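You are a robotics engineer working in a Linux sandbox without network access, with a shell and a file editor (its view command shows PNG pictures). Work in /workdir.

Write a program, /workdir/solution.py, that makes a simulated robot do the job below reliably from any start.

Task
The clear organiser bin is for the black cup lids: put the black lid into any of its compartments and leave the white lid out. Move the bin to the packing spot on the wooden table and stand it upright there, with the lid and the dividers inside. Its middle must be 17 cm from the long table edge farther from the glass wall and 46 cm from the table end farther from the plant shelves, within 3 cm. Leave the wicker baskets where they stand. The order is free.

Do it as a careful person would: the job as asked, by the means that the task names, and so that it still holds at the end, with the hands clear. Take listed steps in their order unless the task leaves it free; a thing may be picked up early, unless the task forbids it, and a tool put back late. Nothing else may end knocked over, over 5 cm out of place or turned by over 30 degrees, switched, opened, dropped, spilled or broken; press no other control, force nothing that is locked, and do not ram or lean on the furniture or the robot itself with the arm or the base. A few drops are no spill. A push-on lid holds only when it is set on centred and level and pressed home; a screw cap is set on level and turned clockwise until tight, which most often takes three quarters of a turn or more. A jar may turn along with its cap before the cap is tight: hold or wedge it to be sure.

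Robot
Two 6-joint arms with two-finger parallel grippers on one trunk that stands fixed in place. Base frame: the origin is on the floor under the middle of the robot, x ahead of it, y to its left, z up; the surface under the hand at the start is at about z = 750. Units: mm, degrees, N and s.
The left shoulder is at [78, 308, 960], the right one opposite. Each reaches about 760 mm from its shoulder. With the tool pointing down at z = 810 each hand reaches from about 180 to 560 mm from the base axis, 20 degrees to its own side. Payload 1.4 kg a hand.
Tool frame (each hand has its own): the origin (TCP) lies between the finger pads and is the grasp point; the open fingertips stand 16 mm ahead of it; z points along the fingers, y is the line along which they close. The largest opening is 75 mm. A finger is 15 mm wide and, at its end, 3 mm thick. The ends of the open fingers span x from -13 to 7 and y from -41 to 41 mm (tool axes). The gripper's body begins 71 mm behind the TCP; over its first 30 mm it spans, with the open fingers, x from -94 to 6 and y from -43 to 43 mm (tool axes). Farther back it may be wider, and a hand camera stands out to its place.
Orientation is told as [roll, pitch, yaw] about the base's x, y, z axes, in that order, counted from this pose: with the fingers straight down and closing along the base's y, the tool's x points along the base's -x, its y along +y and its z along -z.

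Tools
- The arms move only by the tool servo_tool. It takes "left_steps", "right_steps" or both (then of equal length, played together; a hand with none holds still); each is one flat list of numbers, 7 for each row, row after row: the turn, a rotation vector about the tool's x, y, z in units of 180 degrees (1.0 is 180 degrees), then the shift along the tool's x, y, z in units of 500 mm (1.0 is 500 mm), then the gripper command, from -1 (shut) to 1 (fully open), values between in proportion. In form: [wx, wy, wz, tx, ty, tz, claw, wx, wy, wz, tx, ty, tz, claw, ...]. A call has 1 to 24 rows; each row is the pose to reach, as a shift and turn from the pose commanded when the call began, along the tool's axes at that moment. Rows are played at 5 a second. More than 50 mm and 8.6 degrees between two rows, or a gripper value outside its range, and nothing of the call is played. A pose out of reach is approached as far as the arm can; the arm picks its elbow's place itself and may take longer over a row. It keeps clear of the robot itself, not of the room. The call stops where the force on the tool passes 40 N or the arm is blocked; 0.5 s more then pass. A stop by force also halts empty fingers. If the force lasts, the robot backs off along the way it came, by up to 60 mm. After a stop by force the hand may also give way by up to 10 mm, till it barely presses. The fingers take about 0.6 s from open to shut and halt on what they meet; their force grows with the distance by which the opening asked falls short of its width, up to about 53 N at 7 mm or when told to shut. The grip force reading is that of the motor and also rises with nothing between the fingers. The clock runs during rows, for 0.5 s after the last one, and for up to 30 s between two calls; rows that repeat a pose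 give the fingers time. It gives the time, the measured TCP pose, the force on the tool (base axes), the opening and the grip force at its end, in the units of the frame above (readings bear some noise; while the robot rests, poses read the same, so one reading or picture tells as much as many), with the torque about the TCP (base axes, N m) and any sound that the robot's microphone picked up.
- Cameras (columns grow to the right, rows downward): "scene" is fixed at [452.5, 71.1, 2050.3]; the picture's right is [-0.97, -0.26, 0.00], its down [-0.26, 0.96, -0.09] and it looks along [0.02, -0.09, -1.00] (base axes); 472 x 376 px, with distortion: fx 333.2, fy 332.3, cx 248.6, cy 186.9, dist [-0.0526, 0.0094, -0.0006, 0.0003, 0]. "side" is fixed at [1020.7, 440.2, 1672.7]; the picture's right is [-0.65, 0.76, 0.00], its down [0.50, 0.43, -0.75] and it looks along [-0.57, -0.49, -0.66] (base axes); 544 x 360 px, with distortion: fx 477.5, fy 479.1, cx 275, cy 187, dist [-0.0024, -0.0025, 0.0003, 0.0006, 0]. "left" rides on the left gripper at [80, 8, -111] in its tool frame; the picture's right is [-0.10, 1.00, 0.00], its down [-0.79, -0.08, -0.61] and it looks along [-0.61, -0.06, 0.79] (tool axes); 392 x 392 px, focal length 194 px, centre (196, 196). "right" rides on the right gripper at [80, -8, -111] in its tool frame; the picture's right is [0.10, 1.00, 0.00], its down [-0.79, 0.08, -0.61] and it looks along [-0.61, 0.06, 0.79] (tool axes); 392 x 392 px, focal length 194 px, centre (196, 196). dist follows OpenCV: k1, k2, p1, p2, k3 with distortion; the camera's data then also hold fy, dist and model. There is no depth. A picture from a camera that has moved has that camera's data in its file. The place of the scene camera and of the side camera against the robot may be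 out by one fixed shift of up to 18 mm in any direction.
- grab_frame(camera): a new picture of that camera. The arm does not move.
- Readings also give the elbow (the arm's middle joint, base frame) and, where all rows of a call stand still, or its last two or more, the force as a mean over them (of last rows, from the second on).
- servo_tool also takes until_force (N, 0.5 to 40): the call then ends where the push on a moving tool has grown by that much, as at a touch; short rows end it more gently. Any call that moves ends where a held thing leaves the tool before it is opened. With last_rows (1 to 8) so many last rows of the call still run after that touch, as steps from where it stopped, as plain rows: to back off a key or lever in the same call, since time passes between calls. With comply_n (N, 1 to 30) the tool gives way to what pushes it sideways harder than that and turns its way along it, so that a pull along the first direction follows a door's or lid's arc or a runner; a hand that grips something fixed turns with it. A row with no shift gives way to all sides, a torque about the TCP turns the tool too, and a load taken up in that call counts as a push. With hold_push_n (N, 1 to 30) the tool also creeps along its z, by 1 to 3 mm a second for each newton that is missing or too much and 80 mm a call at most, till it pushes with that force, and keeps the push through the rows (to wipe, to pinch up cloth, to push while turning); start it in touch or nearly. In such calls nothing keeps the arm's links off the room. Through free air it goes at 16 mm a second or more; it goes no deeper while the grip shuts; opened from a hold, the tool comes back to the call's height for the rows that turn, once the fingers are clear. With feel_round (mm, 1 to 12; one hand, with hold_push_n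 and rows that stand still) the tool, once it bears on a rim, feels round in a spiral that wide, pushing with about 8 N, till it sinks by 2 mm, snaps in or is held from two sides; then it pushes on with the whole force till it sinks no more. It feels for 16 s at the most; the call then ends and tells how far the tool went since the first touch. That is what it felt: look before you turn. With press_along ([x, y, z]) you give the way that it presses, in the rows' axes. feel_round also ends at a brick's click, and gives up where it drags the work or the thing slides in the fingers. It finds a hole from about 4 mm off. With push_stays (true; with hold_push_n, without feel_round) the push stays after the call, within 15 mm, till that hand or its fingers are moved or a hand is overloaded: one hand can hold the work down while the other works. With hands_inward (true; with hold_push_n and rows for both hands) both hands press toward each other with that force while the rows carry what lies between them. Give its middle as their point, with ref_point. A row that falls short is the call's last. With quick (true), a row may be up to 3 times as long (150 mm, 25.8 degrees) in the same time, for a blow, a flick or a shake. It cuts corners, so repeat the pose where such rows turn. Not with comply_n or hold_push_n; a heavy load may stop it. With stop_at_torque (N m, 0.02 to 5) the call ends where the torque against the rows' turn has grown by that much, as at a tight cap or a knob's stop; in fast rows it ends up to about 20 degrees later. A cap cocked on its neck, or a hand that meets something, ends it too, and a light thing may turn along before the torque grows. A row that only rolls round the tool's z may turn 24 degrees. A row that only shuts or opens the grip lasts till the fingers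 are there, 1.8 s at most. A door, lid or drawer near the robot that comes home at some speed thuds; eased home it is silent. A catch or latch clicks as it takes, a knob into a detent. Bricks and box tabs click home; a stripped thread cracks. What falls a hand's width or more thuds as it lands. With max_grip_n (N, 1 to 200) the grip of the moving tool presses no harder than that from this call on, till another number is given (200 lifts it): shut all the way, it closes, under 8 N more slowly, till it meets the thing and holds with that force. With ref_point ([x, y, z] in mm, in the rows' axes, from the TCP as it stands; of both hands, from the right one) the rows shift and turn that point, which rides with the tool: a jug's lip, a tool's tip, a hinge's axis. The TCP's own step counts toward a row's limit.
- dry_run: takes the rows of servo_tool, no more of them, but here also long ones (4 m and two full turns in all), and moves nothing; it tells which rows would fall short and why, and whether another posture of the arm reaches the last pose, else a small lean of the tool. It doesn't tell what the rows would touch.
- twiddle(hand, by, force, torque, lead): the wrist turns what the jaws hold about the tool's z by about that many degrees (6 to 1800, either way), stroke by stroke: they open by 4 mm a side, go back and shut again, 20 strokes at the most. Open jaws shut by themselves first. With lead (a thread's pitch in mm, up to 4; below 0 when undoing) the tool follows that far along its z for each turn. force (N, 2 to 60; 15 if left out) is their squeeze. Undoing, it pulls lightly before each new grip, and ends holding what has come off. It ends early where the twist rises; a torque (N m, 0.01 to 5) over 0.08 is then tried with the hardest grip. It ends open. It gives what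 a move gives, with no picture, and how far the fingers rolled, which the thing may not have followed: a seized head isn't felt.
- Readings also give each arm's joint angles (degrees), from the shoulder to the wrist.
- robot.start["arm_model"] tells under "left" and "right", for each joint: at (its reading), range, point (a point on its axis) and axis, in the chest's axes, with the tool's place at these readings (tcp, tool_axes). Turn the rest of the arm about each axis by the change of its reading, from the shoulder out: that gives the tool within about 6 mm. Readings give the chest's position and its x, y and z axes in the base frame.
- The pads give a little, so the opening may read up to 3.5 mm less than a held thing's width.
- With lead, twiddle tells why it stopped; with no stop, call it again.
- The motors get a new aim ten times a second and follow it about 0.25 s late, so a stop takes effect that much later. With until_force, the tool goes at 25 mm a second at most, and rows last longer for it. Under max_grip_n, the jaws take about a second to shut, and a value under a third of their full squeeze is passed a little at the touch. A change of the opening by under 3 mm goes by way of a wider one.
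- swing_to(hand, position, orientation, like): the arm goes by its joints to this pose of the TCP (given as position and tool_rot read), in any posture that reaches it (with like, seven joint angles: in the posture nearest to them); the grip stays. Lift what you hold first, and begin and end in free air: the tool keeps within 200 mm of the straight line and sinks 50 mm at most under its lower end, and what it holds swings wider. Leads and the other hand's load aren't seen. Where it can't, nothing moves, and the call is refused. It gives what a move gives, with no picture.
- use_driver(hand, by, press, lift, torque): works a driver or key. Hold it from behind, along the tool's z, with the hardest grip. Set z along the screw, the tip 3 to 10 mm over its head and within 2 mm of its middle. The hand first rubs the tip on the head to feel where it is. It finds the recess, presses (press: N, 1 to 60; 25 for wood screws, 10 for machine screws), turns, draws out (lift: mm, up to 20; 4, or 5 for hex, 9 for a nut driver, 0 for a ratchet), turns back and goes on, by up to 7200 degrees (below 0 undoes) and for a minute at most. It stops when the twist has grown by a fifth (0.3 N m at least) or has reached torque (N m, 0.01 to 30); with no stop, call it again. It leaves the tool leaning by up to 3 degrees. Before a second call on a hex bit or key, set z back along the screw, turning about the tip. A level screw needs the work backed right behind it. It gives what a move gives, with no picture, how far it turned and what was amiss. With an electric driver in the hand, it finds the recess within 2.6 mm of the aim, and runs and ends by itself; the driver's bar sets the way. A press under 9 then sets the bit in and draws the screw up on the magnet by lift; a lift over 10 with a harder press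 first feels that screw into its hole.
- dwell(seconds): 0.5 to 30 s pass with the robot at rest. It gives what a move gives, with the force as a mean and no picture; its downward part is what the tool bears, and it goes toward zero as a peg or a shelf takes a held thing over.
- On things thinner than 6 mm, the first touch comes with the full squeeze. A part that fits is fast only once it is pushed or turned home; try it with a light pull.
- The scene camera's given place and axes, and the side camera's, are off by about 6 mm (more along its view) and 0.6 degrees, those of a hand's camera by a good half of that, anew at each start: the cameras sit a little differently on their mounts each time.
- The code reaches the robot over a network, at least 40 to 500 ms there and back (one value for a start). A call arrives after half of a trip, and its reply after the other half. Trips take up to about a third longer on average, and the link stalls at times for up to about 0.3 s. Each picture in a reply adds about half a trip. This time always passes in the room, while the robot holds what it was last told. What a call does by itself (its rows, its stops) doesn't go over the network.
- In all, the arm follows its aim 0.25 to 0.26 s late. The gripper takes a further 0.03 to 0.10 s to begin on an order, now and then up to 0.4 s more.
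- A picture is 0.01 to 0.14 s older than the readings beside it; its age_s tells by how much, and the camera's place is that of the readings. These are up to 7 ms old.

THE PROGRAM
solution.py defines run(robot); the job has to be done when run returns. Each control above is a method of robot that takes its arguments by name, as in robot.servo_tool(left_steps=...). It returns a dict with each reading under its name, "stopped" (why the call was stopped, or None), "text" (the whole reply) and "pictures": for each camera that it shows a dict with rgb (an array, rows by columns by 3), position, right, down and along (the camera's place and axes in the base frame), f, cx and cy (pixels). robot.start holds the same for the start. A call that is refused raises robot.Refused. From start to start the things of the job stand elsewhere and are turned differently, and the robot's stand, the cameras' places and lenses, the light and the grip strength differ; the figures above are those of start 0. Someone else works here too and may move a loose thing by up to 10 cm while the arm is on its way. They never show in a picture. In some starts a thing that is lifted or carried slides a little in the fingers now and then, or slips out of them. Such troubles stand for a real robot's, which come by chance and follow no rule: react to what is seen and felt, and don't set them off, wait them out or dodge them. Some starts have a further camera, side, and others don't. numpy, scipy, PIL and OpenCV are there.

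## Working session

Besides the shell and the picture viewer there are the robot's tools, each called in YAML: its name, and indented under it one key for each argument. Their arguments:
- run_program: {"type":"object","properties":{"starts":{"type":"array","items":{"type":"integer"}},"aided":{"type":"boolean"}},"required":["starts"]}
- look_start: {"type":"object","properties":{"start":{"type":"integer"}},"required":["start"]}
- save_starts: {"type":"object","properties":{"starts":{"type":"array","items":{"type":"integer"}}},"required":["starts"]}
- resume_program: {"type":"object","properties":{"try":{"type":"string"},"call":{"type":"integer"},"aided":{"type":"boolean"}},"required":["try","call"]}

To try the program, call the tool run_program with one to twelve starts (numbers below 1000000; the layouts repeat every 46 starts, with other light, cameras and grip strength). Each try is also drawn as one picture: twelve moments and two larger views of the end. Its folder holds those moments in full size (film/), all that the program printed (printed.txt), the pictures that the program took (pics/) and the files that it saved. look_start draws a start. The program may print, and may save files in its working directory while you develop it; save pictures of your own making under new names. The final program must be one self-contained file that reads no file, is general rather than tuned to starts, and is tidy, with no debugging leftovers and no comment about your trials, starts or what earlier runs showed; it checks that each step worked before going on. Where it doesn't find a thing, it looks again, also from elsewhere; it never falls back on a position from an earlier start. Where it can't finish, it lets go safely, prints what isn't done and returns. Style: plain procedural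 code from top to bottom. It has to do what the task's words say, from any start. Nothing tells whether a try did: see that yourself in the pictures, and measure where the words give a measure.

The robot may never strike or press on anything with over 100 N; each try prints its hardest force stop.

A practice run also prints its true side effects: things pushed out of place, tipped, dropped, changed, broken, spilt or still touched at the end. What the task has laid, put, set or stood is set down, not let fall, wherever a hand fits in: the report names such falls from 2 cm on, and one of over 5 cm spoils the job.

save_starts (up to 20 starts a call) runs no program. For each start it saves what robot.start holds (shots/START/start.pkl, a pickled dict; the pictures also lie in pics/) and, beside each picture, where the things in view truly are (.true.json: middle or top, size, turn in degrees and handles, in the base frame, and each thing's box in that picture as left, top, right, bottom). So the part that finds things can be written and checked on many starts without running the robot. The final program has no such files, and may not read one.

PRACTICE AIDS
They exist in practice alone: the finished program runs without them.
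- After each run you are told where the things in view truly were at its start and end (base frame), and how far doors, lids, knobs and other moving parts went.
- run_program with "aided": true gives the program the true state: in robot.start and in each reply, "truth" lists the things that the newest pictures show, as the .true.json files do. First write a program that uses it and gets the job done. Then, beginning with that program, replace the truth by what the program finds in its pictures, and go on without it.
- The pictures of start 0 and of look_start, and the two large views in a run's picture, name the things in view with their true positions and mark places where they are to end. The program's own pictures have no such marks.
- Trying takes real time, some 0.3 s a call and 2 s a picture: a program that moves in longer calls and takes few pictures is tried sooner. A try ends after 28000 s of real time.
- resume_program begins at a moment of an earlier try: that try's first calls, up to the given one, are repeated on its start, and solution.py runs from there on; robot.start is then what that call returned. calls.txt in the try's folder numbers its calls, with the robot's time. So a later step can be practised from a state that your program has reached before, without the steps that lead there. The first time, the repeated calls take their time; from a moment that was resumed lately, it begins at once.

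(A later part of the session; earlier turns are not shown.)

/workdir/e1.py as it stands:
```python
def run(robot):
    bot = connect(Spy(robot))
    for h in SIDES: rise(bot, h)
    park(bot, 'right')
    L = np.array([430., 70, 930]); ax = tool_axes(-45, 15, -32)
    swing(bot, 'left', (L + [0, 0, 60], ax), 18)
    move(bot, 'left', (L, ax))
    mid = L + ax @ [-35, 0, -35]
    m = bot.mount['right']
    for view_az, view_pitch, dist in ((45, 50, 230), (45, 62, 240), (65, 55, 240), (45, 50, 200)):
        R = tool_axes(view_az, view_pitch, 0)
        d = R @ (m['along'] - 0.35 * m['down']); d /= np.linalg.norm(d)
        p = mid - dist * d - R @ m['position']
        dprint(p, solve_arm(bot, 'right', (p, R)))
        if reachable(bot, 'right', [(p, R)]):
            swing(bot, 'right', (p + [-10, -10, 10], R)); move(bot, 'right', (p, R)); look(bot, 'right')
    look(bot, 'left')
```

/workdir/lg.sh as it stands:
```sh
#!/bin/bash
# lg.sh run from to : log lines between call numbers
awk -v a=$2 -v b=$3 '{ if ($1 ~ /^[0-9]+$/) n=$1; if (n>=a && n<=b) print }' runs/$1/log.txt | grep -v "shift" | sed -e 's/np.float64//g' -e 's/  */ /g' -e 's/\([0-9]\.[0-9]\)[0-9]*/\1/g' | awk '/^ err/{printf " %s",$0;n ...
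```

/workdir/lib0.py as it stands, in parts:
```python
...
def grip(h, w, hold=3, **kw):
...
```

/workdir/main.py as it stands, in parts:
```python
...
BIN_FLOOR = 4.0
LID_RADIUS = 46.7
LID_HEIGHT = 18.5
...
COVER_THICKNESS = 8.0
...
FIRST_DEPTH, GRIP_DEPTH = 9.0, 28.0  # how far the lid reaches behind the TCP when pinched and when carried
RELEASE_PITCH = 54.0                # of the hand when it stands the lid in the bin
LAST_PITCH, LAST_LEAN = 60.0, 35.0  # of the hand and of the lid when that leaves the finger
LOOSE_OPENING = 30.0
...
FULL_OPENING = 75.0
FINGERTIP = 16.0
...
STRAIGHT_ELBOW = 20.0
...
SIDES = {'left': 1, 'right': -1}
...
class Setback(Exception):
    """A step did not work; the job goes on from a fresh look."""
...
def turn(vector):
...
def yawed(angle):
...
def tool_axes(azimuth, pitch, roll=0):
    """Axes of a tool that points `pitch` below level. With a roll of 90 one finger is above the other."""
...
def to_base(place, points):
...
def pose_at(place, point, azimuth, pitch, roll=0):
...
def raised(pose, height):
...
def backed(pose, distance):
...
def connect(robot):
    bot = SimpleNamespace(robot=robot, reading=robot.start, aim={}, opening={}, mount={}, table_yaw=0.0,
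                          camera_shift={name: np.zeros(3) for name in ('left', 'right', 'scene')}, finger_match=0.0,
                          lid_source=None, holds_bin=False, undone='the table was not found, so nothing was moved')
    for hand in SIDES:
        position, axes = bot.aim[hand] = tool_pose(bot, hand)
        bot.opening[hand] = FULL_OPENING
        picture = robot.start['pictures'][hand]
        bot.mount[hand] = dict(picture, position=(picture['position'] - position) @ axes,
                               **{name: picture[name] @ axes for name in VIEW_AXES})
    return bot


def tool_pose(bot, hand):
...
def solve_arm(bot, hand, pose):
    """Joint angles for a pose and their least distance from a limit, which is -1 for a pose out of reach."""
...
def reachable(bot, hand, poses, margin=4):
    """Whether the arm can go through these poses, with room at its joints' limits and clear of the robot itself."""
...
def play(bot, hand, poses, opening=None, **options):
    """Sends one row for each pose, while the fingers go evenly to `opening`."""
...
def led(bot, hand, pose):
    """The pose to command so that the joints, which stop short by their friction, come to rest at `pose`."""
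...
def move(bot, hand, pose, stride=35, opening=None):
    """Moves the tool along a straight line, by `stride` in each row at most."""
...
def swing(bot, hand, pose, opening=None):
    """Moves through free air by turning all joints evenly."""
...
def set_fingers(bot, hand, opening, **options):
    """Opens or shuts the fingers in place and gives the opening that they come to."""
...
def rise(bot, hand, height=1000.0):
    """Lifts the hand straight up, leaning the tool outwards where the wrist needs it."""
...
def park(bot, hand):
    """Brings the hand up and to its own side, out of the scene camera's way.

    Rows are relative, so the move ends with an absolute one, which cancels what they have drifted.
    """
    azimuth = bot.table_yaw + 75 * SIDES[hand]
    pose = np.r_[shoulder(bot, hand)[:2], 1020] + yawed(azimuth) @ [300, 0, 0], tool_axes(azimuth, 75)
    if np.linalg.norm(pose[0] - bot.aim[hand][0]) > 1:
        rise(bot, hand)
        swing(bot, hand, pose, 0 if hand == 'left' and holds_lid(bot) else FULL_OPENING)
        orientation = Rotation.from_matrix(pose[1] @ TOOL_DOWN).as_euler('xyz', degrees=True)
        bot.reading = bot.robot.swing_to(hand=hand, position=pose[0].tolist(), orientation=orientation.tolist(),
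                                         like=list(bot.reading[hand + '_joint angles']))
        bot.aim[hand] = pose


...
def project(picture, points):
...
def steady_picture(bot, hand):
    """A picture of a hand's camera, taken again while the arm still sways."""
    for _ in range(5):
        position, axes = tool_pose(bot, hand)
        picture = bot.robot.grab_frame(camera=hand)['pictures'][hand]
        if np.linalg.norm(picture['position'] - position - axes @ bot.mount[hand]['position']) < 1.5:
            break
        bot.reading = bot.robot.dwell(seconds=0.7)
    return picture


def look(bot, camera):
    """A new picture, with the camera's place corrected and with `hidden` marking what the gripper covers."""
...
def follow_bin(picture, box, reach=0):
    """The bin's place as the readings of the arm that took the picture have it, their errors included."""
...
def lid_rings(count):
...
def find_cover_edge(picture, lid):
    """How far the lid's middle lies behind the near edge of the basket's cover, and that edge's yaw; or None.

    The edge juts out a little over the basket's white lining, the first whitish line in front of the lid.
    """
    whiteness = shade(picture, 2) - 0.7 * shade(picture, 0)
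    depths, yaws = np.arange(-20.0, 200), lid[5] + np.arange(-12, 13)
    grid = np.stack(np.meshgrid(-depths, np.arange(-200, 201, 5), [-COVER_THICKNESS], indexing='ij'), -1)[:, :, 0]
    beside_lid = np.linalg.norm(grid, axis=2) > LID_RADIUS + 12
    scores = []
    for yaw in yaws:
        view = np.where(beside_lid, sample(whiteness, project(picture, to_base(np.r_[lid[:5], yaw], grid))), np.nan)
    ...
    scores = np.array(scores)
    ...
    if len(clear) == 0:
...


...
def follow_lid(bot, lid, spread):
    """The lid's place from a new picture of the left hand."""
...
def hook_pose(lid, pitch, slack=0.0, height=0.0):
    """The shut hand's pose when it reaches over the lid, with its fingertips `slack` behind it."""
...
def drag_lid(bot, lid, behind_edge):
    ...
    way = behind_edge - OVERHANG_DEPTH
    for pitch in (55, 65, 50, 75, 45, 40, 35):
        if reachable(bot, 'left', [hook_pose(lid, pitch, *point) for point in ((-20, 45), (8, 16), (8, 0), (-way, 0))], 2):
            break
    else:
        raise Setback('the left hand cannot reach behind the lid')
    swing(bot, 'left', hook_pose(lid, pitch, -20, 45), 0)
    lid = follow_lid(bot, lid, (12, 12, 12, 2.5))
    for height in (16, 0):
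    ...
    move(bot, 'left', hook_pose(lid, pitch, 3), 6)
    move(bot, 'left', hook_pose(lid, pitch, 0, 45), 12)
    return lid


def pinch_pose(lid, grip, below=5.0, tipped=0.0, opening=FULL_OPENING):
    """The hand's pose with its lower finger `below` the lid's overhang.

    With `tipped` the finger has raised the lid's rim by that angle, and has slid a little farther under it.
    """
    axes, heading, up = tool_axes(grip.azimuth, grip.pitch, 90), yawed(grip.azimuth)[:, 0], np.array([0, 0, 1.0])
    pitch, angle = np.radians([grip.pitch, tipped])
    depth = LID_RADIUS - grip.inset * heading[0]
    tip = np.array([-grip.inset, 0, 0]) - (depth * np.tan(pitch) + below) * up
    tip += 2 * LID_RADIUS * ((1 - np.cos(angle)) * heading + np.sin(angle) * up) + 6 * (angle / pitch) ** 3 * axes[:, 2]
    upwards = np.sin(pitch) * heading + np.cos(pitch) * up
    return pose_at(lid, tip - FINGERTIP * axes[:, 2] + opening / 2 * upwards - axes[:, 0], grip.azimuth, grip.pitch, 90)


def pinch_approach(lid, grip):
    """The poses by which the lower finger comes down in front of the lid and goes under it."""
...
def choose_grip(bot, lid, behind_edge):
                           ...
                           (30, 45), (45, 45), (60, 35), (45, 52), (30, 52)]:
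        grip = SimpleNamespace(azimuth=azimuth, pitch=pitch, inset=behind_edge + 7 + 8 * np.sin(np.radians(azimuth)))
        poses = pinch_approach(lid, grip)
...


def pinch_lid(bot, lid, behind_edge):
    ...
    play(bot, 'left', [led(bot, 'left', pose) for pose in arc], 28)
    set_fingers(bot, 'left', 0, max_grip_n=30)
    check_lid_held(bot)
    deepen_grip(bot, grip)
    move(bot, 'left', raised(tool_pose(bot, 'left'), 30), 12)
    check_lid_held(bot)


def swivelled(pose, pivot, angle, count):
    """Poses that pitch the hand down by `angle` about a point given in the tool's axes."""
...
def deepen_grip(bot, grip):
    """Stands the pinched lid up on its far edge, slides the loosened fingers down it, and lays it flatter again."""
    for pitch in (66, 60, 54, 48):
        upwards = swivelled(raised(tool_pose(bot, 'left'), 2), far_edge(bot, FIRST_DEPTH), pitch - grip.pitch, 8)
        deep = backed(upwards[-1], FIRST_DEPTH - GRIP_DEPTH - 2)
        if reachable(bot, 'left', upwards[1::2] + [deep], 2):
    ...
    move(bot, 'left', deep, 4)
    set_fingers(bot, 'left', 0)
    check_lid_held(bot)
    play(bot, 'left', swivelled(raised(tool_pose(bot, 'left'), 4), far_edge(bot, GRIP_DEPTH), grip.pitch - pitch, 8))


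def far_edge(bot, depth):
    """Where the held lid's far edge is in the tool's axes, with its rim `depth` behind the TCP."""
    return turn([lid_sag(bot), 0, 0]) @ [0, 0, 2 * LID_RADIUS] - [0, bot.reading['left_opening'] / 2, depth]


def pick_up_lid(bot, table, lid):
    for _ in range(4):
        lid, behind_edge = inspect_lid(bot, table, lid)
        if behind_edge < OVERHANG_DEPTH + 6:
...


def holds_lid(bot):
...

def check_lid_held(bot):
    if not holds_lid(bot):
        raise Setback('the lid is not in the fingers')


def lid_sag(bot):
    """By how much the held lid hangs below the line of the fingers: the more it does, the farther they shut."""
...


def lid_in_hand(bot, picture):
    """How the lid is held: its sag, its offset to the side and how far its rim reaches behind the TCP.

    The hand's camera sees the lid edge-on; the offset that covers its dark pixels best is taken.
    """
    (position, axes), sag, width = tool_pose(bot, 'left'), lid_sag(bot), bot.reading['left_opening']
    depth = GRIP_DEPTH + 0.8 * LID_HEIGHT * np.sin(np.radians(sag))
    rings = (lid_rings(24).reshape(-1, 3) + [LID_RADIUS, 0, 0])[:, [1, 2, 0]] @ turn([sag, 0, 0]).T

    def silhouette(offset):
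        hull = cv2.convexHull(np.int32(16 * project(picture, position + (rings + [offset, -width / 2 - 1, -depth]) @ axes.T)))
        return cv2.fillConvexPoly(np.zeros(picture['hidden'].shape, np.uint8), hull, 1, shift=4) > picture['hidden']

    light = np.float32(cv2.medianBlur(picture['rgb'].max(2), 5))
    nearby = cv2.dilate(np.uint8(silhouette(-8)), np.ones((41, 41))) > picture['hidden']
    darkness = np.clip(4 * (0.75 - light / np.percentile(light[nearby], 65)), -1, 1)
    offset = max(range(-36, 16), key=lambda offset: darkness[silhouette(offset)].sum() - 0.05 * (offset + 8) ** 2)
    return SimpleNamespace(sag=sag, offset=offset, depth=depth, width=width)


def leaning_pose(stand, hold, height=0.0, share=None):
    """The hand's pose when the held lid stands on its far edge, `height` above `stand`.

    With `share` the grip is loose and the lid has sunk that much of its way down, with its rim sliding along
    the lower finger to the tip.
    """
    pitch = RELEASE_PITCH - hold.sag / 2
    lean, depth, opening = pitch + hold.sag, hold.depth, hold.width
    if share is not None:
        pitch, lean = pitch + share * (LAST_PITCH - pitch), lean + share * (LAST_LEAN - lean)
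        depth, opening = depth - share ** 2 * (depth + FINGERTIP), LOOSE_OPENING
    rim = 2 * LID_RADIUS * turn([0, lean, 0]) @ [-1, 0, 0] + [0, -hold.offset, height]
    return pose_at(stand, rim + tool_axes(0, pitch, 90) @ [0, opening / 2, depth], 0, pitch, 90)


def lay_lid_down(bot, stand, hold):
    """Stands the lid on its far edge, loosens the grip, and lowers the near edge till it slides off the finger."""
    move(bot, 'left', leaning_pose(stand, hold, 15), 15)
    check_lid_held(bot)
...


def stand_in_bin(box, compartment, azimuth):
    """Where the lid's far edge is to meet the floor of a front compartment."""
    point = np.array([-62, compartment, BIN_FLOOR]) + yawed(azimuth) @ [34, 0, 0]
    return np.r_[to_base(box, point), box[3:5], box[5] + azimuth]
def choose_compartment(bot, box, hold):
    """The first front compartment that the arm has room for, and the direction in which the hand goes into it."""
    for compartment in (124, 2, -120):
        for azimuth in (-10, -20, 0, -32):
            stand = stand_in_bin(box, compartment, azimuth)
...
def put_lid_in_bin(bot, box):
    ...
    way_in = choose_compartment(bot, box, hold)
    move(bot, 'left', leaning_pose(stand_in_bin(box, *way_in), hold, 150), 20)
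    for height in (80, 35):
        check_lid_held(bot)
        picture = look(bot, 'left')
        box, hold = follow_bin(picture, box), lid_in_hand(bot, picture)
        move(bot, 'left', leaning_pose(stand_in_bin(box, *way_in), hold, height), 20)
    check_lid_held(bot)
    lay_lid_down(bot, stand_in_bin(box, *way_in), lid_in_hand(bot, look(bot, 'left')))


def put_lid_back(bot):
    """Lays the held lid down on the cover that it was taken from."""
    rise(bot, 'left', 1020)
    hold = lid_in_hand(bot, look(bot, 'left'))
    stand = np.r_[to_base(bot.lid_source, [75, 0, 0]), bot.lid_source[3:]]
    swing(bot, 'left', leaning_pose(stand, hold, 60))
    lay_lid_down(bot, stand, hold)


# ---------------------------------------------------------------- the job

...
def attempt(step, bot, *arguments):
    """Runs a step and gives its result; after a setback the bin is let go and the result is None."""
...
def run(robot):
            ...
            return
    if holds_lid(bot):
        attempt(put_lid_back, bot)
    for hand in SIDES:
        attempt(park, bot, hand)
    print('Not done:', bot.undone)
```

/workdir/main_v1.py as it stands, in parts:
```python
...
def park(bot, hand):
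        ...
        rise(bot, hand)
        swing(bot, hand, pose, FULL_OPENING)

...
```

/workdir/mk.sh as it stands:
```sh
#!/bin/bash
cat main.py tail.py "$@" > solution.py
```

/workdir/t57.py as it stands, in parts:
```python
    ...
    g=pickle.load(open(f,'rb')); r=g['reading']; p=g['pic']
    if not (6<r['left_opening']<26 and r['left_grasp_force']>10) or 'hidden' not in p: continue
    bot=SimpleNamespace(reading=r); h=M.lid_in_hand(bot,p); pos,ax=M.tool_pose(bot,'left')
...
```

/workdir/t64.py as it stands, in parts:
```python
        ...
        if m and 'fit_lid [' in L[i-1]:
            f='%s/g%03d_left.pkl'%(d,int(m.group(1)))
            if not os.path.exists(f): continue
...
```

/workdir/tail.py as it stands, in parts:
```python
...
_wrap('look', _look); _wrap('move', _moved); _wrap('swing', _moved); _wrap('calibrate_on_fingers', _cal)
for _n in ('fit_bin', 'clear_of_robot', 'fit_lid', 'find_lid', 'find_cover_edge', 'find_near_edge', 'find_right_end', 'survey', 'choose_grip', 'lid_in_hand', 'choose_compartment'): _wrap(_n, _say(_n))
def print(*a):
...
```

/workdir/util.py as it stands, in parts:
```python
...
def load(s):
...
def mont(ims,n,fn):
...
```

```bash
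cd /workdir && ./lg.sh 023_start0 5 45 | cut -c1-150 | grep -v "at \["
```

```text
 5 find_lid [520. 266. 855. 0. 0. 0.]
 5 fit_lid [524.6 263. 847.2 0. 0.9 0. ]
 5 find_cover_edge ((27.0), (1.0))
 6 9s swing left 4 p [514.3, 260.0, 931.6] F [-8.1, 1.3, -1.4] open 0.0 41.2 q [ 13 19 100 33 97 -78]   err [-3.6 -1.4 0.5] [-0. 0.3 -0.1]
 9 10s move left 1 p [515.1, 265.0, 912.7] F [3.0, -2.0, 2.8] open 0.0 41.2 q [ 12 19 105 26 96 -79]   err [ 0.1 -0.5 -0.2] [ 0. -0.1 0.2]
TRIAL black 60 2 (-30, 0)
 10 12s move left 2 p [514.0, 265.2, 894.4] F [0.2, -0.3, 2.0] open 0.0 40.9 q [ 12 21 108 22 96 -79]   err [-1. -0.3 1.5] [ 0.1 -0.1 0.2]
 12 13s move left 3 p [518.8, 265.1, 886.5] F [-0.4, -0.5, 2.0] open 0.0 40.4 q [ 12 22 109 19 96 -80]   err [ 3.8 -0.4 7.1] [-0.1 -1.2 0.2]
 TRUE black [524.0, 269.0, 863.0] yaw -90.0 tilt 0 [853.0, 872.0]
 14 15s move left 4 p [493.5, 265.4, 886.7] F [5.0, -0.8, 1.3] open 0.0 40.5 q [ 13 16 117 15 97 -79]   err [ 8.5 -0.1 7.3] [ 0.1 -2.4 -0. ]
 TRUE black [504.0, 272.0, 863.0] yaw -90.0 tilt 0 [853.0, 873.0]
 16 18s move left 7 p [492.2, 266.3, 908.6] F [0.3, -0.3, -2.5] open 0.0 40.7 q [ 13 14 114 21 97 -79]   err [-1.3 0.9 -3.1] [0. 0.4 0. ]
 TRUE black [500.0, 273.0, 863.0] yaw -90.0 tilt 0 [853.0, 872.0]
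 18 19s move left 1 p [495.6, 268.8, 914.4] F [-1.3, -0.3, 0.1] open 0.0 41.1 q [ 12 15 111 24 96 -79]   err [0.6 0.3 1.5] [-0.3 -0.6 0.2]
TRIAL black 60 6 (50, 0)
 19 20s move left 3 p [495.1, 268.1, 894.0] F [-3.1, -0.3, 1.4] open 0.0 40.7 q [ 12 17 113 21 96 -80]   err [ 0.1 -0.4 1.1] [ 0. 0. -0.1]
 21 22s move left 4 p [501.6, 268.0, 886.0] F [-2.2, -0.2, 4.1] open 0.0 41.3 q [ 12 18 115 16 96 -79]   err [ 6.6 -0.5 10.6] [-0.3 -2.3 0.2]
 TRUE black [506.0, 273.0, 863.0] yaw -90.0 tilt 0 [853.0, 872.0]
 23 25s move left 7 p [550.5, 269.1, 886.4] F [-8.9, 1.1, 1.8] open 0.0 40.5 q [ 11 27 101 20 96 -81]   err [ 5.5 0.6 11. ] [ 0. -2.2 0.3]
 TRUE black [553.0, 274.0, 863.0] yaw -89.0 tilt 0 [853.0, 872.0]
 25 28s move left 8 p [549.6, 268.9, 907.6] F [2.8, -0.7, -1.5] open 0.0 41.4 q [ 11 26 98 25 96 -81]   err [-0.9 -0.2 -3.8] [-0. 0.5 0. ]
 27 29s move left 2 p [544.9, 270.1, 906.2] F [5.1, -1.5, -0.2] open 0.0 40.5 q [ 11 20 115 2 98 -82]   err [ 0.2 0.6 -4.1] [-0.3 0.8 -0. ]
TRIAL black 45 6 (-40, 0)
 28 31s move left 3 p [543.9, 270.0, 890.1] F [-2.3, 1.1, 2.6] open 0.0 41.0 q [ 11 21 118 -4 98 -82]   err [-0.8 0.5 -0.2] [-0.2 -0.3 0.1]
 30 33s move left 4 p [550.2, 271.5, 885.0] F [1.8, -0.9, 3.0] open 0.0 40.7 q [ 11 23 119 -8 98 -82]   err [ 5.5 2. 12.2] [-0.1 -2.2 0.4]
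 32 35s move left 5 p [514.5, 269.4, 885.1] F [4.1, -0.2, 0.2] open 0.0 41.2 q [ 13 17 128 -12 99 -81]   err [ 9.8 -0.1 12.3] [-0.1 -2.6 0. ]
 34 38s move left 8 p [513.7, 269.9, 907.7] F [-0.5, 0.3, -2.9] open 0.0 40.7 q [ 13 13 126 -6 99 -81]   err [-0.8 0.5 -2.4] [-0. 0.3 0.1]
 36 40s move left 5 p [551.6, 271.1, 915.3] F [-11.5, 1.1, -2.9] open 0.0 41.0 q [ 9 38 70 57 92 -81]   err [-0.3 1.6 0.8] [ 0. -0.2 0.2]
TRIAL black 75 6 (0, 40)
 37 41s move left 3 p [552.3, 269.6, 897.3] F [5.5, -0.3, 2.3] open 0.0 40.6 q [ 9 39 73 53 92 -81]   err [0.4 0.1 2.8] [ 0. -0.1 0.1]
 39 43s move left 4 p [556.4, 269.8, 887.0] F [3.9, -1.4, 5.0] open 0.0 40.4 q [ 9 39 75 50 93 -81]   err [ 4.5 0.3 10. ] [ 0.2 -1.3 0.2]
 TRUE black [557.0, 275.0, 863.0] yaw -89.0 tilt 0 [853.0, 872.0]
 41 46s move left 6 p [561.7, 306.6, 887.8] F [4.4, -1.6, 2.7] open 0.0 40.2 q [ 5 38 77 47 91 -86]   err [ 9.8 -2.9 10.8] [-0.4 -2.6 -0.1]
 TRUE black [563.0, 308.0, 863.0] yaw -89.0 tilt 0 [853.0, 872.0]
 43 48s move left 7 p [561.5, 306.3, 911.6] F [-1.6, 0.3, -1.4] open 0.0 40.6 q [ 5 38 72 53 91 -86]   err [-0.2 -0.3 -1.2] [ 0. 0.4 -0.1]
 TRUE black [561.0, 308.0, 863.0] yaw -89.0 tilt 0 [853.0, 872.0]
 45 50s move left 2 p [556.5, 303.0, 909.9] F [6.9, 0.2, 0.2] open 0.0 40.9 q [ 6 27 94 29 93 -85]   err [ 0.5 -0.5 -3. ] [-0. 0.5 0.1]
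TRIAL black 60 12 (0, -40)
```

```bash
cd /workdir && python - <<'EOF'
s=open('main.py').read()
def rep(a,b,n=1):
    global s
    assert s.count(a)==n,(a,s.count(a)); s=s.replace(a,b)
rep("np.arange(-200, 201, 5), [-COVER_THICKNESS]","np.arange(-110, 201, 5), [-COVER_THICKNESS]")
rep('''RELEASE_PITCH = 54.0                # of the hand when it stands the lid in the bin
''','''CARRY_PITCH = 36.0                  # up to this the lid rests on the lower finger even if the grip gives
RELEASE_PITCH = 52.0                # of the hand when it stands the lid in the bin
''')
rep('''    for pitch in (55, 65, 50, 75, 45, 40, 35):
        if reachable(bot, 'left', [hook_pose(lid, pitch, *point) for point in ((-20, 45), (8, 16), (8, 0), (-way, 0))], 2):
            break
    else:
        raise Setback('the left hand cannot reach behind the lid')
''','''    for pitch in (55, 65, 50, 75, 45, 40, 35):
        poses = [hook_pose(lid, pitch, *point) for point in ((-20, 45), (8, 16), (8, 0), (-way, 0))]
        if solve_arm(bot, 'left', poses[2])[0][2] > STRAIGHT_ELBOW + 20 and reachable(bot, 'left', poses, 2):
            break
    else:
        return pull_lid_nearer(bot, lid, min(60, way - 10))
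''')
rep('''    move(bot, 'left', hook_pose(lid, pitch, 0, 45), 12)
    return lid
''','''    move(bot, 'left', hook_pose(lid, pitch, 0, 45), 12)
    return lid


def press_pose(lid, azimuth, along, height):
    """The shut hand's pose with its fingertips `height` above the lid's top and `along` beyond its middle."""
    tip = yawed(azimuth) @ [along, 0, LID_HEIGHT + height]
    return backed(pose_at(lid, tip, azimuth, 60, 90), FINGERTIP)


def pull_lid_nearer(bot, lid, way):
    """Presses the fingertips on a lid that the hand cannot reach behind, and pulls it along."""
    azimuth = max((-25, 0, 25), key=lambda azimuth: solve_arm(bot, 'left', press_pose(lid, azimuth, -22, 0))[1])
    swing(bot, 'left', press_pose(lid, azimuth, -50, 35), 0)
    lid = follow_lid(bot, lid, (12, 12, 12, 2.5))
    for along, height in ((-24, 12), (-24, -5), (-24 - way, -5), (-24 - way, 35)):
        move(bot, 'left', press_pose(lid, azimuth, along, height), 8)
    return np.r_[to_base(lid, yawed(azimuth) @ [-way, 0, 0]), lid[3:]]
''')
rep("for pitch in (66, 60, 54, 48):","for pitch in (60, 66, 54, 48):")
rep('''    for _ in range(4):
        lid, behind_edge = inspect_lid''','''    for _ in range(5):
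        lid, behind_edge = inspect_lid''')
a=s.index("def lid_in_hand("); b=s.index("def lay_lid_down(")
s=s[:a]+'''def lid_in_hand(bot, picture):
    """How the lid is held: its sag and its offset to the side.

    The hand's camera sees the lid edge-on; the outline that covers its dark pixels best is taken.
    """
    (position, axes), sag, width = tool_pose(bot, 'left'), lid_sag(bot), bot.reading['left_opening']
    rings = (lid_rings(24).reshape(-1, 3) + [LID_RADIUS, 0, 0])[:, [1, 2, 0]] @ turn([sag, 0, 0]).T

    def silhouette(offset, depth):
        pixels = project(picture, position + (rings + [offset, -width / 2 - 1, -depth]) @ axes.T)
        mask = cv2.fillConvexPoly(np.zeros(picture['hidden'].shape, np.uint8), cv2.convexHull(np.int32(16 * pixels)), 1, shift=4)
        return mask > picture['hidden']

    light = np.float32(cv2.medianBlur(picture['rgb'].max(2), 5))
    nearby = cv2.dilate(np.uint8(silhouette(-4, GRIP_DEPTH)), np.ones((41, 41))) > picture['hidden']
    darkness = np.clip(4 * (0.75 - light / np.percentile(light[nearby], 65)), -1, 1)
    offset, depth = max(((offset, depth) for offset in range(-30, 21, 2) for depth in range(8, 44, 5)),
                        key=lambda grip: darkness[silhouette(*grip)].sum() - 0.2 * (grip[0] + 2) ** 2)
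    return SimpleNamespace(sag=sag, offset=offset, width=width, depth=depth)


def leaning_pose(stand, hold, height=0.0, share=None):
    """The hand's pose for standing the lid on its far edge, raised by `height`. The lid is taken to lie as far out
    as at the first pinch: it settles there when the grip is loosened, and the fingers have room in the bin.

    With `share` the grip is loose and the lid has sunk that much of its way down, with its rim sliding along
    the lower finger to the tip.
    """
    pitch = min(RELEASE_PITCH - hold.sag / 2, CARRY_PITCH if height > 30 else 90)
    lean, depth, opening = pitch + hold.sag, FIRST_DEPTH, hold.width
    if share is not None:
        pitch, lean = pitch + share * (LAST_PITCH - pitch), lean + share * (LAST_LEAN - lean)
        depth, opening = depth - share ** 2 * (depth + FINGERTIP), LOOSE_OPENING
    rim = 2 * LID_RADIUS * turn([0, lean, 0]) @ [-1, 0, 0] + [0, -hold.offset, height]
    return pose_at(stand, rim + tool_axes(0, pitch, 90) @ [0, opening / 2, depth], 0, pitch, 90)


'''+s[b:]
rep("np.array([-62, compartment, BIN_FLOOR])","np.array([-60, compartment, BIN_FLOOR])")
rep('''    for compartment in (124, 2, -120):
        for azimuth in (-10, -20, 0, -32):''','''    for compartment in (127, 4, -118):
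        for azimuth in (-20, -28, -10, 0):''')
rep('''    move(bot, 'left', leaning_pose(stand_in_bin(box, *way_in), hold, 150), 20)
    for height in (80, 35):
        check_lid_held(bot)
        picture = look(bot, 'left')
        box, hold = follow_bin(picture, box), lid_in_hand(bot, picture)
        move(bot, 'left', leaning_pose(stand_in_bin(box, *way_in), hold, height), 20)
    check_lid_held(bot)
    lay_lid_down(bot, stand_in_bin(box, *way_in), lid_in_hand(bot, look(bot, 'left')))


def put_lid_back(bot):
    """Lays the held lid down on the cover that it was taken from."""
    rise(bot, 'left', 1020)
    hold = lid_in_hand(bot, look(bot, 'left'))
    stand = np.r_[to_base(bot.lid_source, [75, 0, 0]), bot.lid_source[3:]]
    swing(bot, 'left', leaning_pose(stand, hold, 60))
    lay_lid_down(bot, stand, hold)
''','''    move(bot, 'left', leaning_pose(stand_in_bin(box, *way_in), hold, 130), 20)
    check_lid_held(bot)
    picture = look(bot, 'left')
    stand = stand_in_bin(follow_bin(picture, box), *way_in)
    move(bot, 'left', leaning_pose(stand, lid_in_hand(bot, picture), 45), 20)
    check_lid_held(bot)
    lay_lid_down(bot, stand, lid_in_hand(bot, look(bot, 'left')))


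def carry_lid_back(bot):
    """Brings the held lid over the cover that it was taken from, and gives a place to stand it there and the hold."""
    rise(bot, 'left', 1020)
    hold = lid_in_hand(bot, look(bot, 'left'))
    stand = np.r_[to_base(bot.lid_source, [75, 0, 0]), bot.lid_source[3:]]
    swing(bot, 'left', leaning_pose(stand, hold, 90))
    return stand, hold


def put_lid_back(bot):
    lay_lid_down(bot, *carry_lid_back(bot))
''')
rep('''    for hand in SIDES:
        park(bot, hand)
    picture, spot =''','''    park(bot, 'right')
    if holds_lid(bot):
        carry_lid_back(bot)
    else:
        park(bot, 'left')
    picture, spot =''')
rep("swing(bot, hand, pose, 0 if hand == 'left' and holds_lid(bot) else FULL_OPENING)","swing(bot, hand, pose, FULL_OPENING)")
rep('''    if holds_lid(bot):
        attempt(put_lid_back, bot)
    for hand in SIDES:
        attempt(park, bot, hand)
''','''    if holds_lid(bot):
        attempt(put_lid_back, bot)
    attempt(park, bot, 'right')
    if not holds_lid(bot):
        attempt(park, bot, 'left')
''')
open('main.py','w').write(s)
EOF
python t64.py | tail -12; cat > t66.py <<'EOF'
import sys,pickle,glob,time
from sets import *
exec(open('main.py').read())
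from util import mont
ims=[]
for pat in sys.argv[1:]:
  for f in sorted(glob.glob('runs/'+pat+'_left.pkl')):
    g=pickle.load(open(f,'rb')); p=g['pic']; bot=SimpleNamespace(reading=g['reading'])
    if not 1.2<g['reading']['left_opening']<20 or g['reading']['left_grasp_force']<10: continue
    t0=time.time(); h=lid_in_hand(bot,p); pos,ax=tool_pose(bot,'left')
    t=g['truth']['black']; loc=(np.array(t['centre'])-pos)@ax
    print(f[5:],'sag %.0f off %d depth %d'%(h.sag,h.offset,h.depth),'true tilt-pitch %.0f'%(t['tilt']+np.degrees(np.arcsin(ax[2,2]))),loc.round(),'%.2fs'%(time.time()-t0))
    rings=(lid_rings(48).reshape(-1,3)+[LID_RADIUS,0,0])[:,[1,2,0]]@turn([h.sag,0,0]).T
    px=project(p,pos+(rings+[h.offset,-h.width/2-1,-h.depth])@ax.T)
    im=cv2.resize(np.uint8(255*(p['rgb']/255.)**0.7),None,fx=2,fy=2,interpolation=cv2.INTER_CUBIC)
    cv2.polylines(im,[cv2.convexHull(np.int32(px*2))],True,(0,255,0),1)
    im=im[130:630,230:560].copy(); cv2.putText(im,f[5:-9],(5,18),0,0.5,(255,255,0),1); ims.append(im)
mont(ims[:12],6,'v/a.png')
EOF
python t66.py '028_start12/g07[2-9]' '028_start12/g09*' '028_start14/g05[4-9]' '028_start14/g07*' '028_start9/g04[2-9]' '028_start9/g0[56]*' '025_start2/g0[5-9]*'
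```

```text
runs/013_start12/g016_left.pkl None 40.0
runs/016_start6/g092_left.pkl None 20.904545570495017
runs/024_start7/g041_left.pkl 30 0.0 6.1
runs/024_start7/g057_left.pkl 20 -2.0 7.1
runs/025_start4/g013_left.pkl 110 5.0 1.0
runs/025_start5/g013_left.pkl 117 7.0 1.0
runs/025_start5/g020_left.pkl 165 13.0 1.0
runs/025_start5/g023_left.pkl 165 6.0 1.0
runs/025_start7/g005_left.pkl 30 -1.0 6.0
runs/025_start7/g021_left.pkl 18 -2.0 7.0
145 [-0.48899944  1.45862069 39.90279255] [ 2.40788022  2.10207078 32.17328074]
114 [-1.52995592  1.70614035 24.88083311] [0.96051963 2.10147338 5.65253154]
028_start12/g072_left.pkl sag 21 off -2 depth 33 true tilt-pitch 10 [ 3. -6. -5.] 0.08s
028_start12/g092_left.pkl sag 21 off 0 depth 38 true tilt-pitch 9 [ 2. -8. -5.] 0.10s
028_start14/g054_left.pkl sag 21 off -4 depth 18 true tilt-pitch 25 [  2. -27.  35.] 0.10s
028_start14/g074_left.pkl sag 22 off -4 depth 18 true tilt-pitch 24 [  3. -21.  34.] 0.09s
028_start9/g042_left.pkl sag 15 off -18 depth 8 true tilt-pitch 5 [-8. -3. 14.] 0.09s
028_start9/g056_left.pkl sag 19 off -18 depth 8 true tilt-pitch 9 [-6. -7. 11.] 0.09s
028_start9/g063_left.pkl sag 17 off -16 depth 13 true tilt-pitch 11 [-7. -8. 12.] 0.09s
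025_start2/g057_left.pkl sag 23 off -6 depth 13 true tilt-pitch 29 [  2. -24.  40.] 0.09s
```

View /workdir/v/a.png

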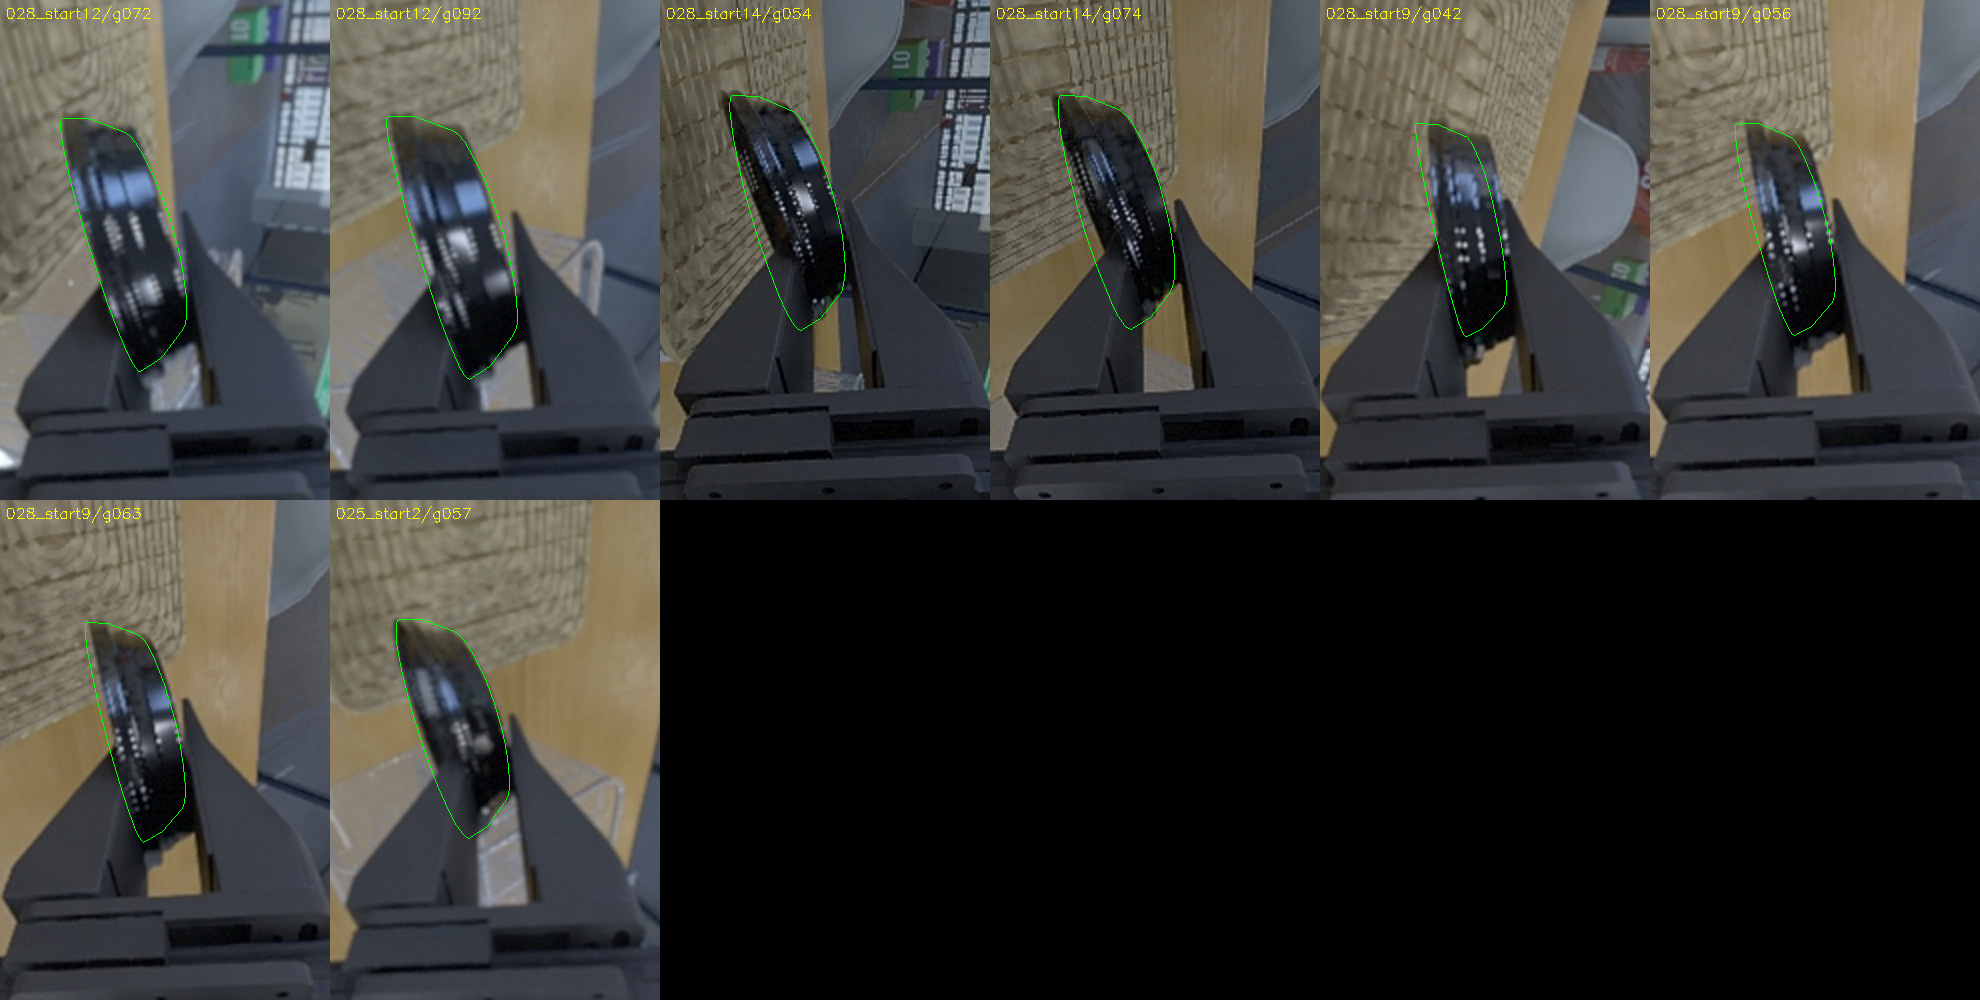

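```bash
cd /workdir && cat > t67.py <<'EOF'
import sys,pickle,glob,time
from sets import *
exec(open('main.py').read())
for pat in sys.argv[1:]:
 for d in sorted(glob.glob('runs/'+pat)):
  out=[]
  for f in sorted(glob.glob(d+'/g*_left.pkl')):
    g=pickle.load(open(f,'rb')); bot=SimpleNamespace(reading=g['reading'])
    if not 1.2<g['reading']['left_opening']<20 or g['reading']['left_grasp_force']<10 or 'black' not in g['truth']: continue
    pos,ax=tool_pose(bot,'left'); t=g['truth']['black']; loc=(np.array(t['centre'])-pos)@ax
    out.append('%.0f:(%d,%d,%d|%d)'%(g['reading']['left_opening'],*loc.round(),t['tilt']+np.degrees(np.arcsin(ax[2,2]))))
  print(d[5:],*out[:8])
EOF
python t67.py '025_*' '028_*' '026_*' '024_*'
```

```text
025_start10 16:(-6,-1,13|2) 14:(-3,-14,22|22) 13:(-8,-13,22|21)
025_start12 16:(6,-4,5|0)
025_start13 16:(-1,-2,3|-1) 16:(-2,-3,4|0) 15:(-2,-8,2|5) 14:(-3,-11,3|7)
025_start14 18:(1,-6,45|3)
025_start15 16:(1,-8,30|4) 16:(0,-9,30|5) 15:(2,-12,29|11) 14:(-2,-17,27|16) 14:(0,-19,26|19)
025_start2 17:(1,-10,44|5) 16:(1,-16,42|12) 14:(-4,-27,38|28) 13:(2,-24,38|29) 13:(2,-24,40|29)
025_start32 16:(-10,-3,23|4) 16:(-9,-4,23|4) 15:(-7,-4,22|6) 15:(-8,-7,22|9)
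025_start4
025_start5
025_start7 15:(-11,0,11|3) 15:(-11,0,12|3) 15:(-10,0,12|4)
025_start8 16:(1,-2,12|0) 16:(1,-4,13|0) 15:(4,-7,11|5) 14:(-3,9,-3|9) 14:(-1,-3,1|11)
025_start9 16:(-12,-1,25|2) 16:(-12,-3,26|4)
028_start12 16:(0,0,13|2) 14:(-1,-9,-2|8) 14:(3,-6,-5|10) 14:(2,-8,-5|8)
028_start14 18:(1,-13,47|3) 15:(2,-13,34|15) 14:(2,-27,35|24) 14:(3,-21,34|23)
028_start9 18:(-14,0,34|0) 15:(-10,-3,16|3) 15:(-8,-3,14|4) 14:(-6,-7,11|9) 14:(-7,-8,12|11)
026_start12 13:(3,-10,20|22) 13:(4,-11,20|22)
026_start13
026_start14 17:(-5,-20,47|6) 12:(-1,-38,40|32) 12:(1,-35,42|31)
026_start2 12:(-3,-43,46|34) 10:(-2,-45,50|42) 9:(-6,-50,47|47) 7:(-8,-53,46|53) 7:(-4,-51,48|53)
026_start8 9:(-13,-11,18|41) 3:(-7,-20,19|59) 3:(-5,-21,19|59)
026_start9 11:(-10,-23,29|35) 10:(-7,-21,29|38) 9:(-10,-24,29|41) 9:(-10,-24,29|41)
024_start10 18:(-6,4,29|0) 17:(-10,-4,32|4) 17:(-8,-5,33|5) 17:(-6,-3,34|4) 16:(-5,-3,34|4)
024_start11 18:(-8,6,32|0) 18:(-12,-5,38|1) 18:(-12,-4,39|0) 18:(-11,-4,39|1) 18:(-10,-4,39|0)
024_start13 17:(-3,6,20|3) 17:(-17,-7,28|4) 17:(-17,-6,29|4) 17:(-15,-5,31|4) 10:(-24,-9,33|52) 2:(-24,-33,22|58)
024_start14 12:(1,-34,42|35) 11:(6,-24,41|34) 11:(8,-24,41|34) 11:(11,-23,44|34) 11:(11,-21,43|34)
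024_start15 13:(-3,-25,34|26) 13:(0,-25,35|26) 13:(1,-25,35|25) 13:(3,-25,37|25) 13:(4,-23,37|26)
024_start2 16:(0,-25,47|13) 15:(14,-13,45|16) 15:(17,-13,47|16) 15:(18,-12,47|17) 15:(19,-12,47|17)
024_start20 18:(-3,9,23|-2) 18:(-18,-6,32|-1) 18:(-18,-6,32|-2) 18:(-17,-4,33|-1) 18:(-14,-3,34|-1)
024_start21 18:(-2,4,30|0) 18:(-7,-1,35|0) 18:(-8,-2,36|0) 18:(-6,0,36|0) 18:(-5,0,35|0)
024_start4 18:(-3,15,16|-3)
024_start5 18:(1,10,15|-3) 17:(-15,-4,23|1) 17:(-15,-4,23|1) 17:(-13,-4,23|2) 17:(-12,-3,24|1)
024_start7 18:(-4,7,31|-1) 18:(-10,4,35|-1) 18:(-11,2,36|-1) 18:(-11,2,35|-1) 18:(-10,3,36|-1)
024_start8 17:(4,6,18|-1) 17:(-9,-8,26|0) 17:(-9,-7,26|-1) 17:(-7,-7,27|0) 11:(-18,-10,39|49) 10:(-16,-28,24|37) 10:(-15,-28,23|37) 10:(-14,-28,23|37)
```

```bash
cd /workdir && python - <<'EOF'
s=open('main.py').read()
def rep(a,b,n=1):
    global s
    assert s.count(a)==n,(a,s.count(a)); s=s.replace(a,b)
a=s.index("def lid_sag("); b=s.index("# ---------------------------------------------------------------- the job")
s=s[:a]+'''def held_width(bot):
    if not holds_lid(bot):
        raise Setback('the lid is not in the fingers')
    return bot.reading['left_opening']


def lid_sag(width):
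    """By how much the held lid hangs below the line of the fingers: the more it does, the farther they shut."""
    return np.clip(5 * (17 - width), 0, 60)


def leaning_pose(stand, width, height=0.0, share=None):
    """The hand's pose for standing the lid on its far edge, raised by `height`. The lid is taken to lie as far out
    as at the first pinch: it settles there when the grip is loosened, and the fingers have room in the bin.

    With `share` the grip is loose and the lid has sunk that much of its way down, with its rim sliding along
    the lower finger to the tip.
    """
    pitch = min(RELEASE_PITCH - lid_sag(width) / 2, CARRY_PITCH if height > 30 else 90)
    lean, depth, opening = pitch + lid_sag(width), FIRST_DEPTH, width
    if share is not None:
        pitch, lean = pitch + share * (LAST_PITCH - pitch), lean + share * (LAST_LEAN - lean)
        depth, opening = depth - share ** 2 * (depth + FINGERTIP), LOOSE_OPENING
    rim = 2 * LID_RADIUS * turn([0, lean, 0]) @ [-1, 0, 0] + [0, 0, height]
    return pose_at(stand, rim + tool_axes(0, pitch, 90) @ [0, opening / 2, depth], 0, pitch, 90)


def lay_lid_down(bot, stand):
    """Stands the lid on its far edge, loosens the grip, and lowers the near edge till it slides off the finger."""
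    move(bot, 'left', leaning_pose(stand, held_width(bot), 15), 12)
    width = held_width(bot)
    move(bot, 'left', leaning_pose(stand, width, -5), 5)
    set_fingers(bot, 'left', LOOSE_OPENING)
    arc = [leaning_pose(stand, width, 0, share) for share in np.arange(1, 15) / 14]
    play(bot, 'left', [led(bot, 'left', pose) for pose in arc])
    move(bot, 'left', backed(arc[-1], 20), 5)
    move(bot, 'left', raised(backed(arc[-1], 35), 50), 20)


def stand_in_bin(box, compartment, azimuth):
    """Where the lid's far edge is to meet the floor of a front compartment."""
    point = np.array([-60, compartment, BIN_FLOOR]) + yawed(azimuth) @ [34, 0, 0]
    return np.r_[to_base(box, point), box[3:5], box[5] + azimuth]


def choose_compartment(bot, box):
    """The first front compartment that the arm has room for, and the direction in which the hand goes into it."""
    width = held_width(bot)
    for compartment in (128, 5, -117):
        for azimuth in (-20, -28, -10, 0):
            stand = stand_in_bin(box, compartment, azimuth)
            poses = [leaning_pose(stand, width, height) for height in (190, 45, -15)]
            last = leaning_pose(stand - [8, 0, 0, 0, 0, 0], width, -8, 1)
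            if reachable(bot, 'left', poses + [last, backed(last, 35)], 6):
                return compartment, azimuth
    raise Setback('the left hand cannot reach into the bin')


def put_lid_in_bin(bot, box):
    """Carries the lid over the bin and lays it down in a front compartment."""
    rise(bot, 'left', 1020)
    swing(bot, 'left', leaning_pose(stand_in_bin(box, *choose_compartment(bot, box)), held_width(bot), 190))
    box = follow_bin(look(bot, 'left'), box, 40)
    way_in = choose_compartment(bot, box)
    move(bot, 'left', leaning_pose(stand_in_bin(box, *way_in), held_width(bot), 140), 20)
    stand = stand_in_bin(follow_bin(look(bot, 'left'), box), *way_in)
    move(bot, 'left', leaning_pose(stand, held_width(bot), 45), 20)
    lay_lid_down(bot, stand)


def carry_lid_back(bot):
    """Brings the held lid over the cover that it was taken from, and gives a place to stand it there."""
    stand = np.r_[to_base(bot.lid_source, [75, 0, 0]), bot.lid_source[3:]]
    rise(bot, 'left', 1020)
    swing(bot, 'left', leaning_pose(stand, held_width(bot), 90))
    return stand


def put_lid_back(bot):
    lay_lid_down(bot, carry_lid_back(bot))


'''+s[b:]
rep('''def check_lid_held(bot):
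    if not holds_lid(bot):
        raise Setback('the lid is not in the fingers')


''','')
rep('''    set_fingers(bot, 'left', 0, max_grip_n=30)
    check_lid_held(bot)
    deepen_grip(bot, grip)
    move(bot, 'left', raised(tool_pose(bot, 'left'), 30), 12)
    check_lid_held(bot)
''','''    set_fingers(bot, 'left', 0, max_grip_n=30)
    deepen_grip(bot, grip)
    move(bot, 'left', raised(tool_pose(bot, 'left'), 30), 12)
''')
rep('''    set_fingers(bot, 'left', 0)
    check_lid_held(bot)
    play''','''    set_fingers(bot, 'left', 0)
    play''')
rep('''    return turn([lid_sag(bot), 0, 0]) @ [0, 0, 2 * LID_RADIUS] - [0, bot.reading['left_opening'] / 2, depth]''',
'''    width = held_width(bot)
    return turn([lid_sag(width), 0, 0]) @ [0, 0, 2 * LID_RADIUS] - [0, width / 2, depth]''')
rep("inset=behind_edge + 7 + 8","inset=max(behind_edge, 14) + 7 + 8")
rep("FIRST_DEPTH - GRIP_DEPTH - 2)","FIRST_DEPTH - GRIP_DEPTH - 3)")
rep("swivelled(raised(tool_pose(bot, 'left'), 2), far_edge","swivelled(raised(tool_pose(bot, 'left'), 3), far_edge")
open('main.py','w').write(s)
t=open('tail.py').read().replace("'lid_in_hand', ","")
open('tail.py','w').write(t)
EOF
./mk.sh; grep -n "check_lid_held\|lid_in_hand" main.py; python -c "exec(open('/workdir/main.py').read())"
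```

```text
(no output)
```

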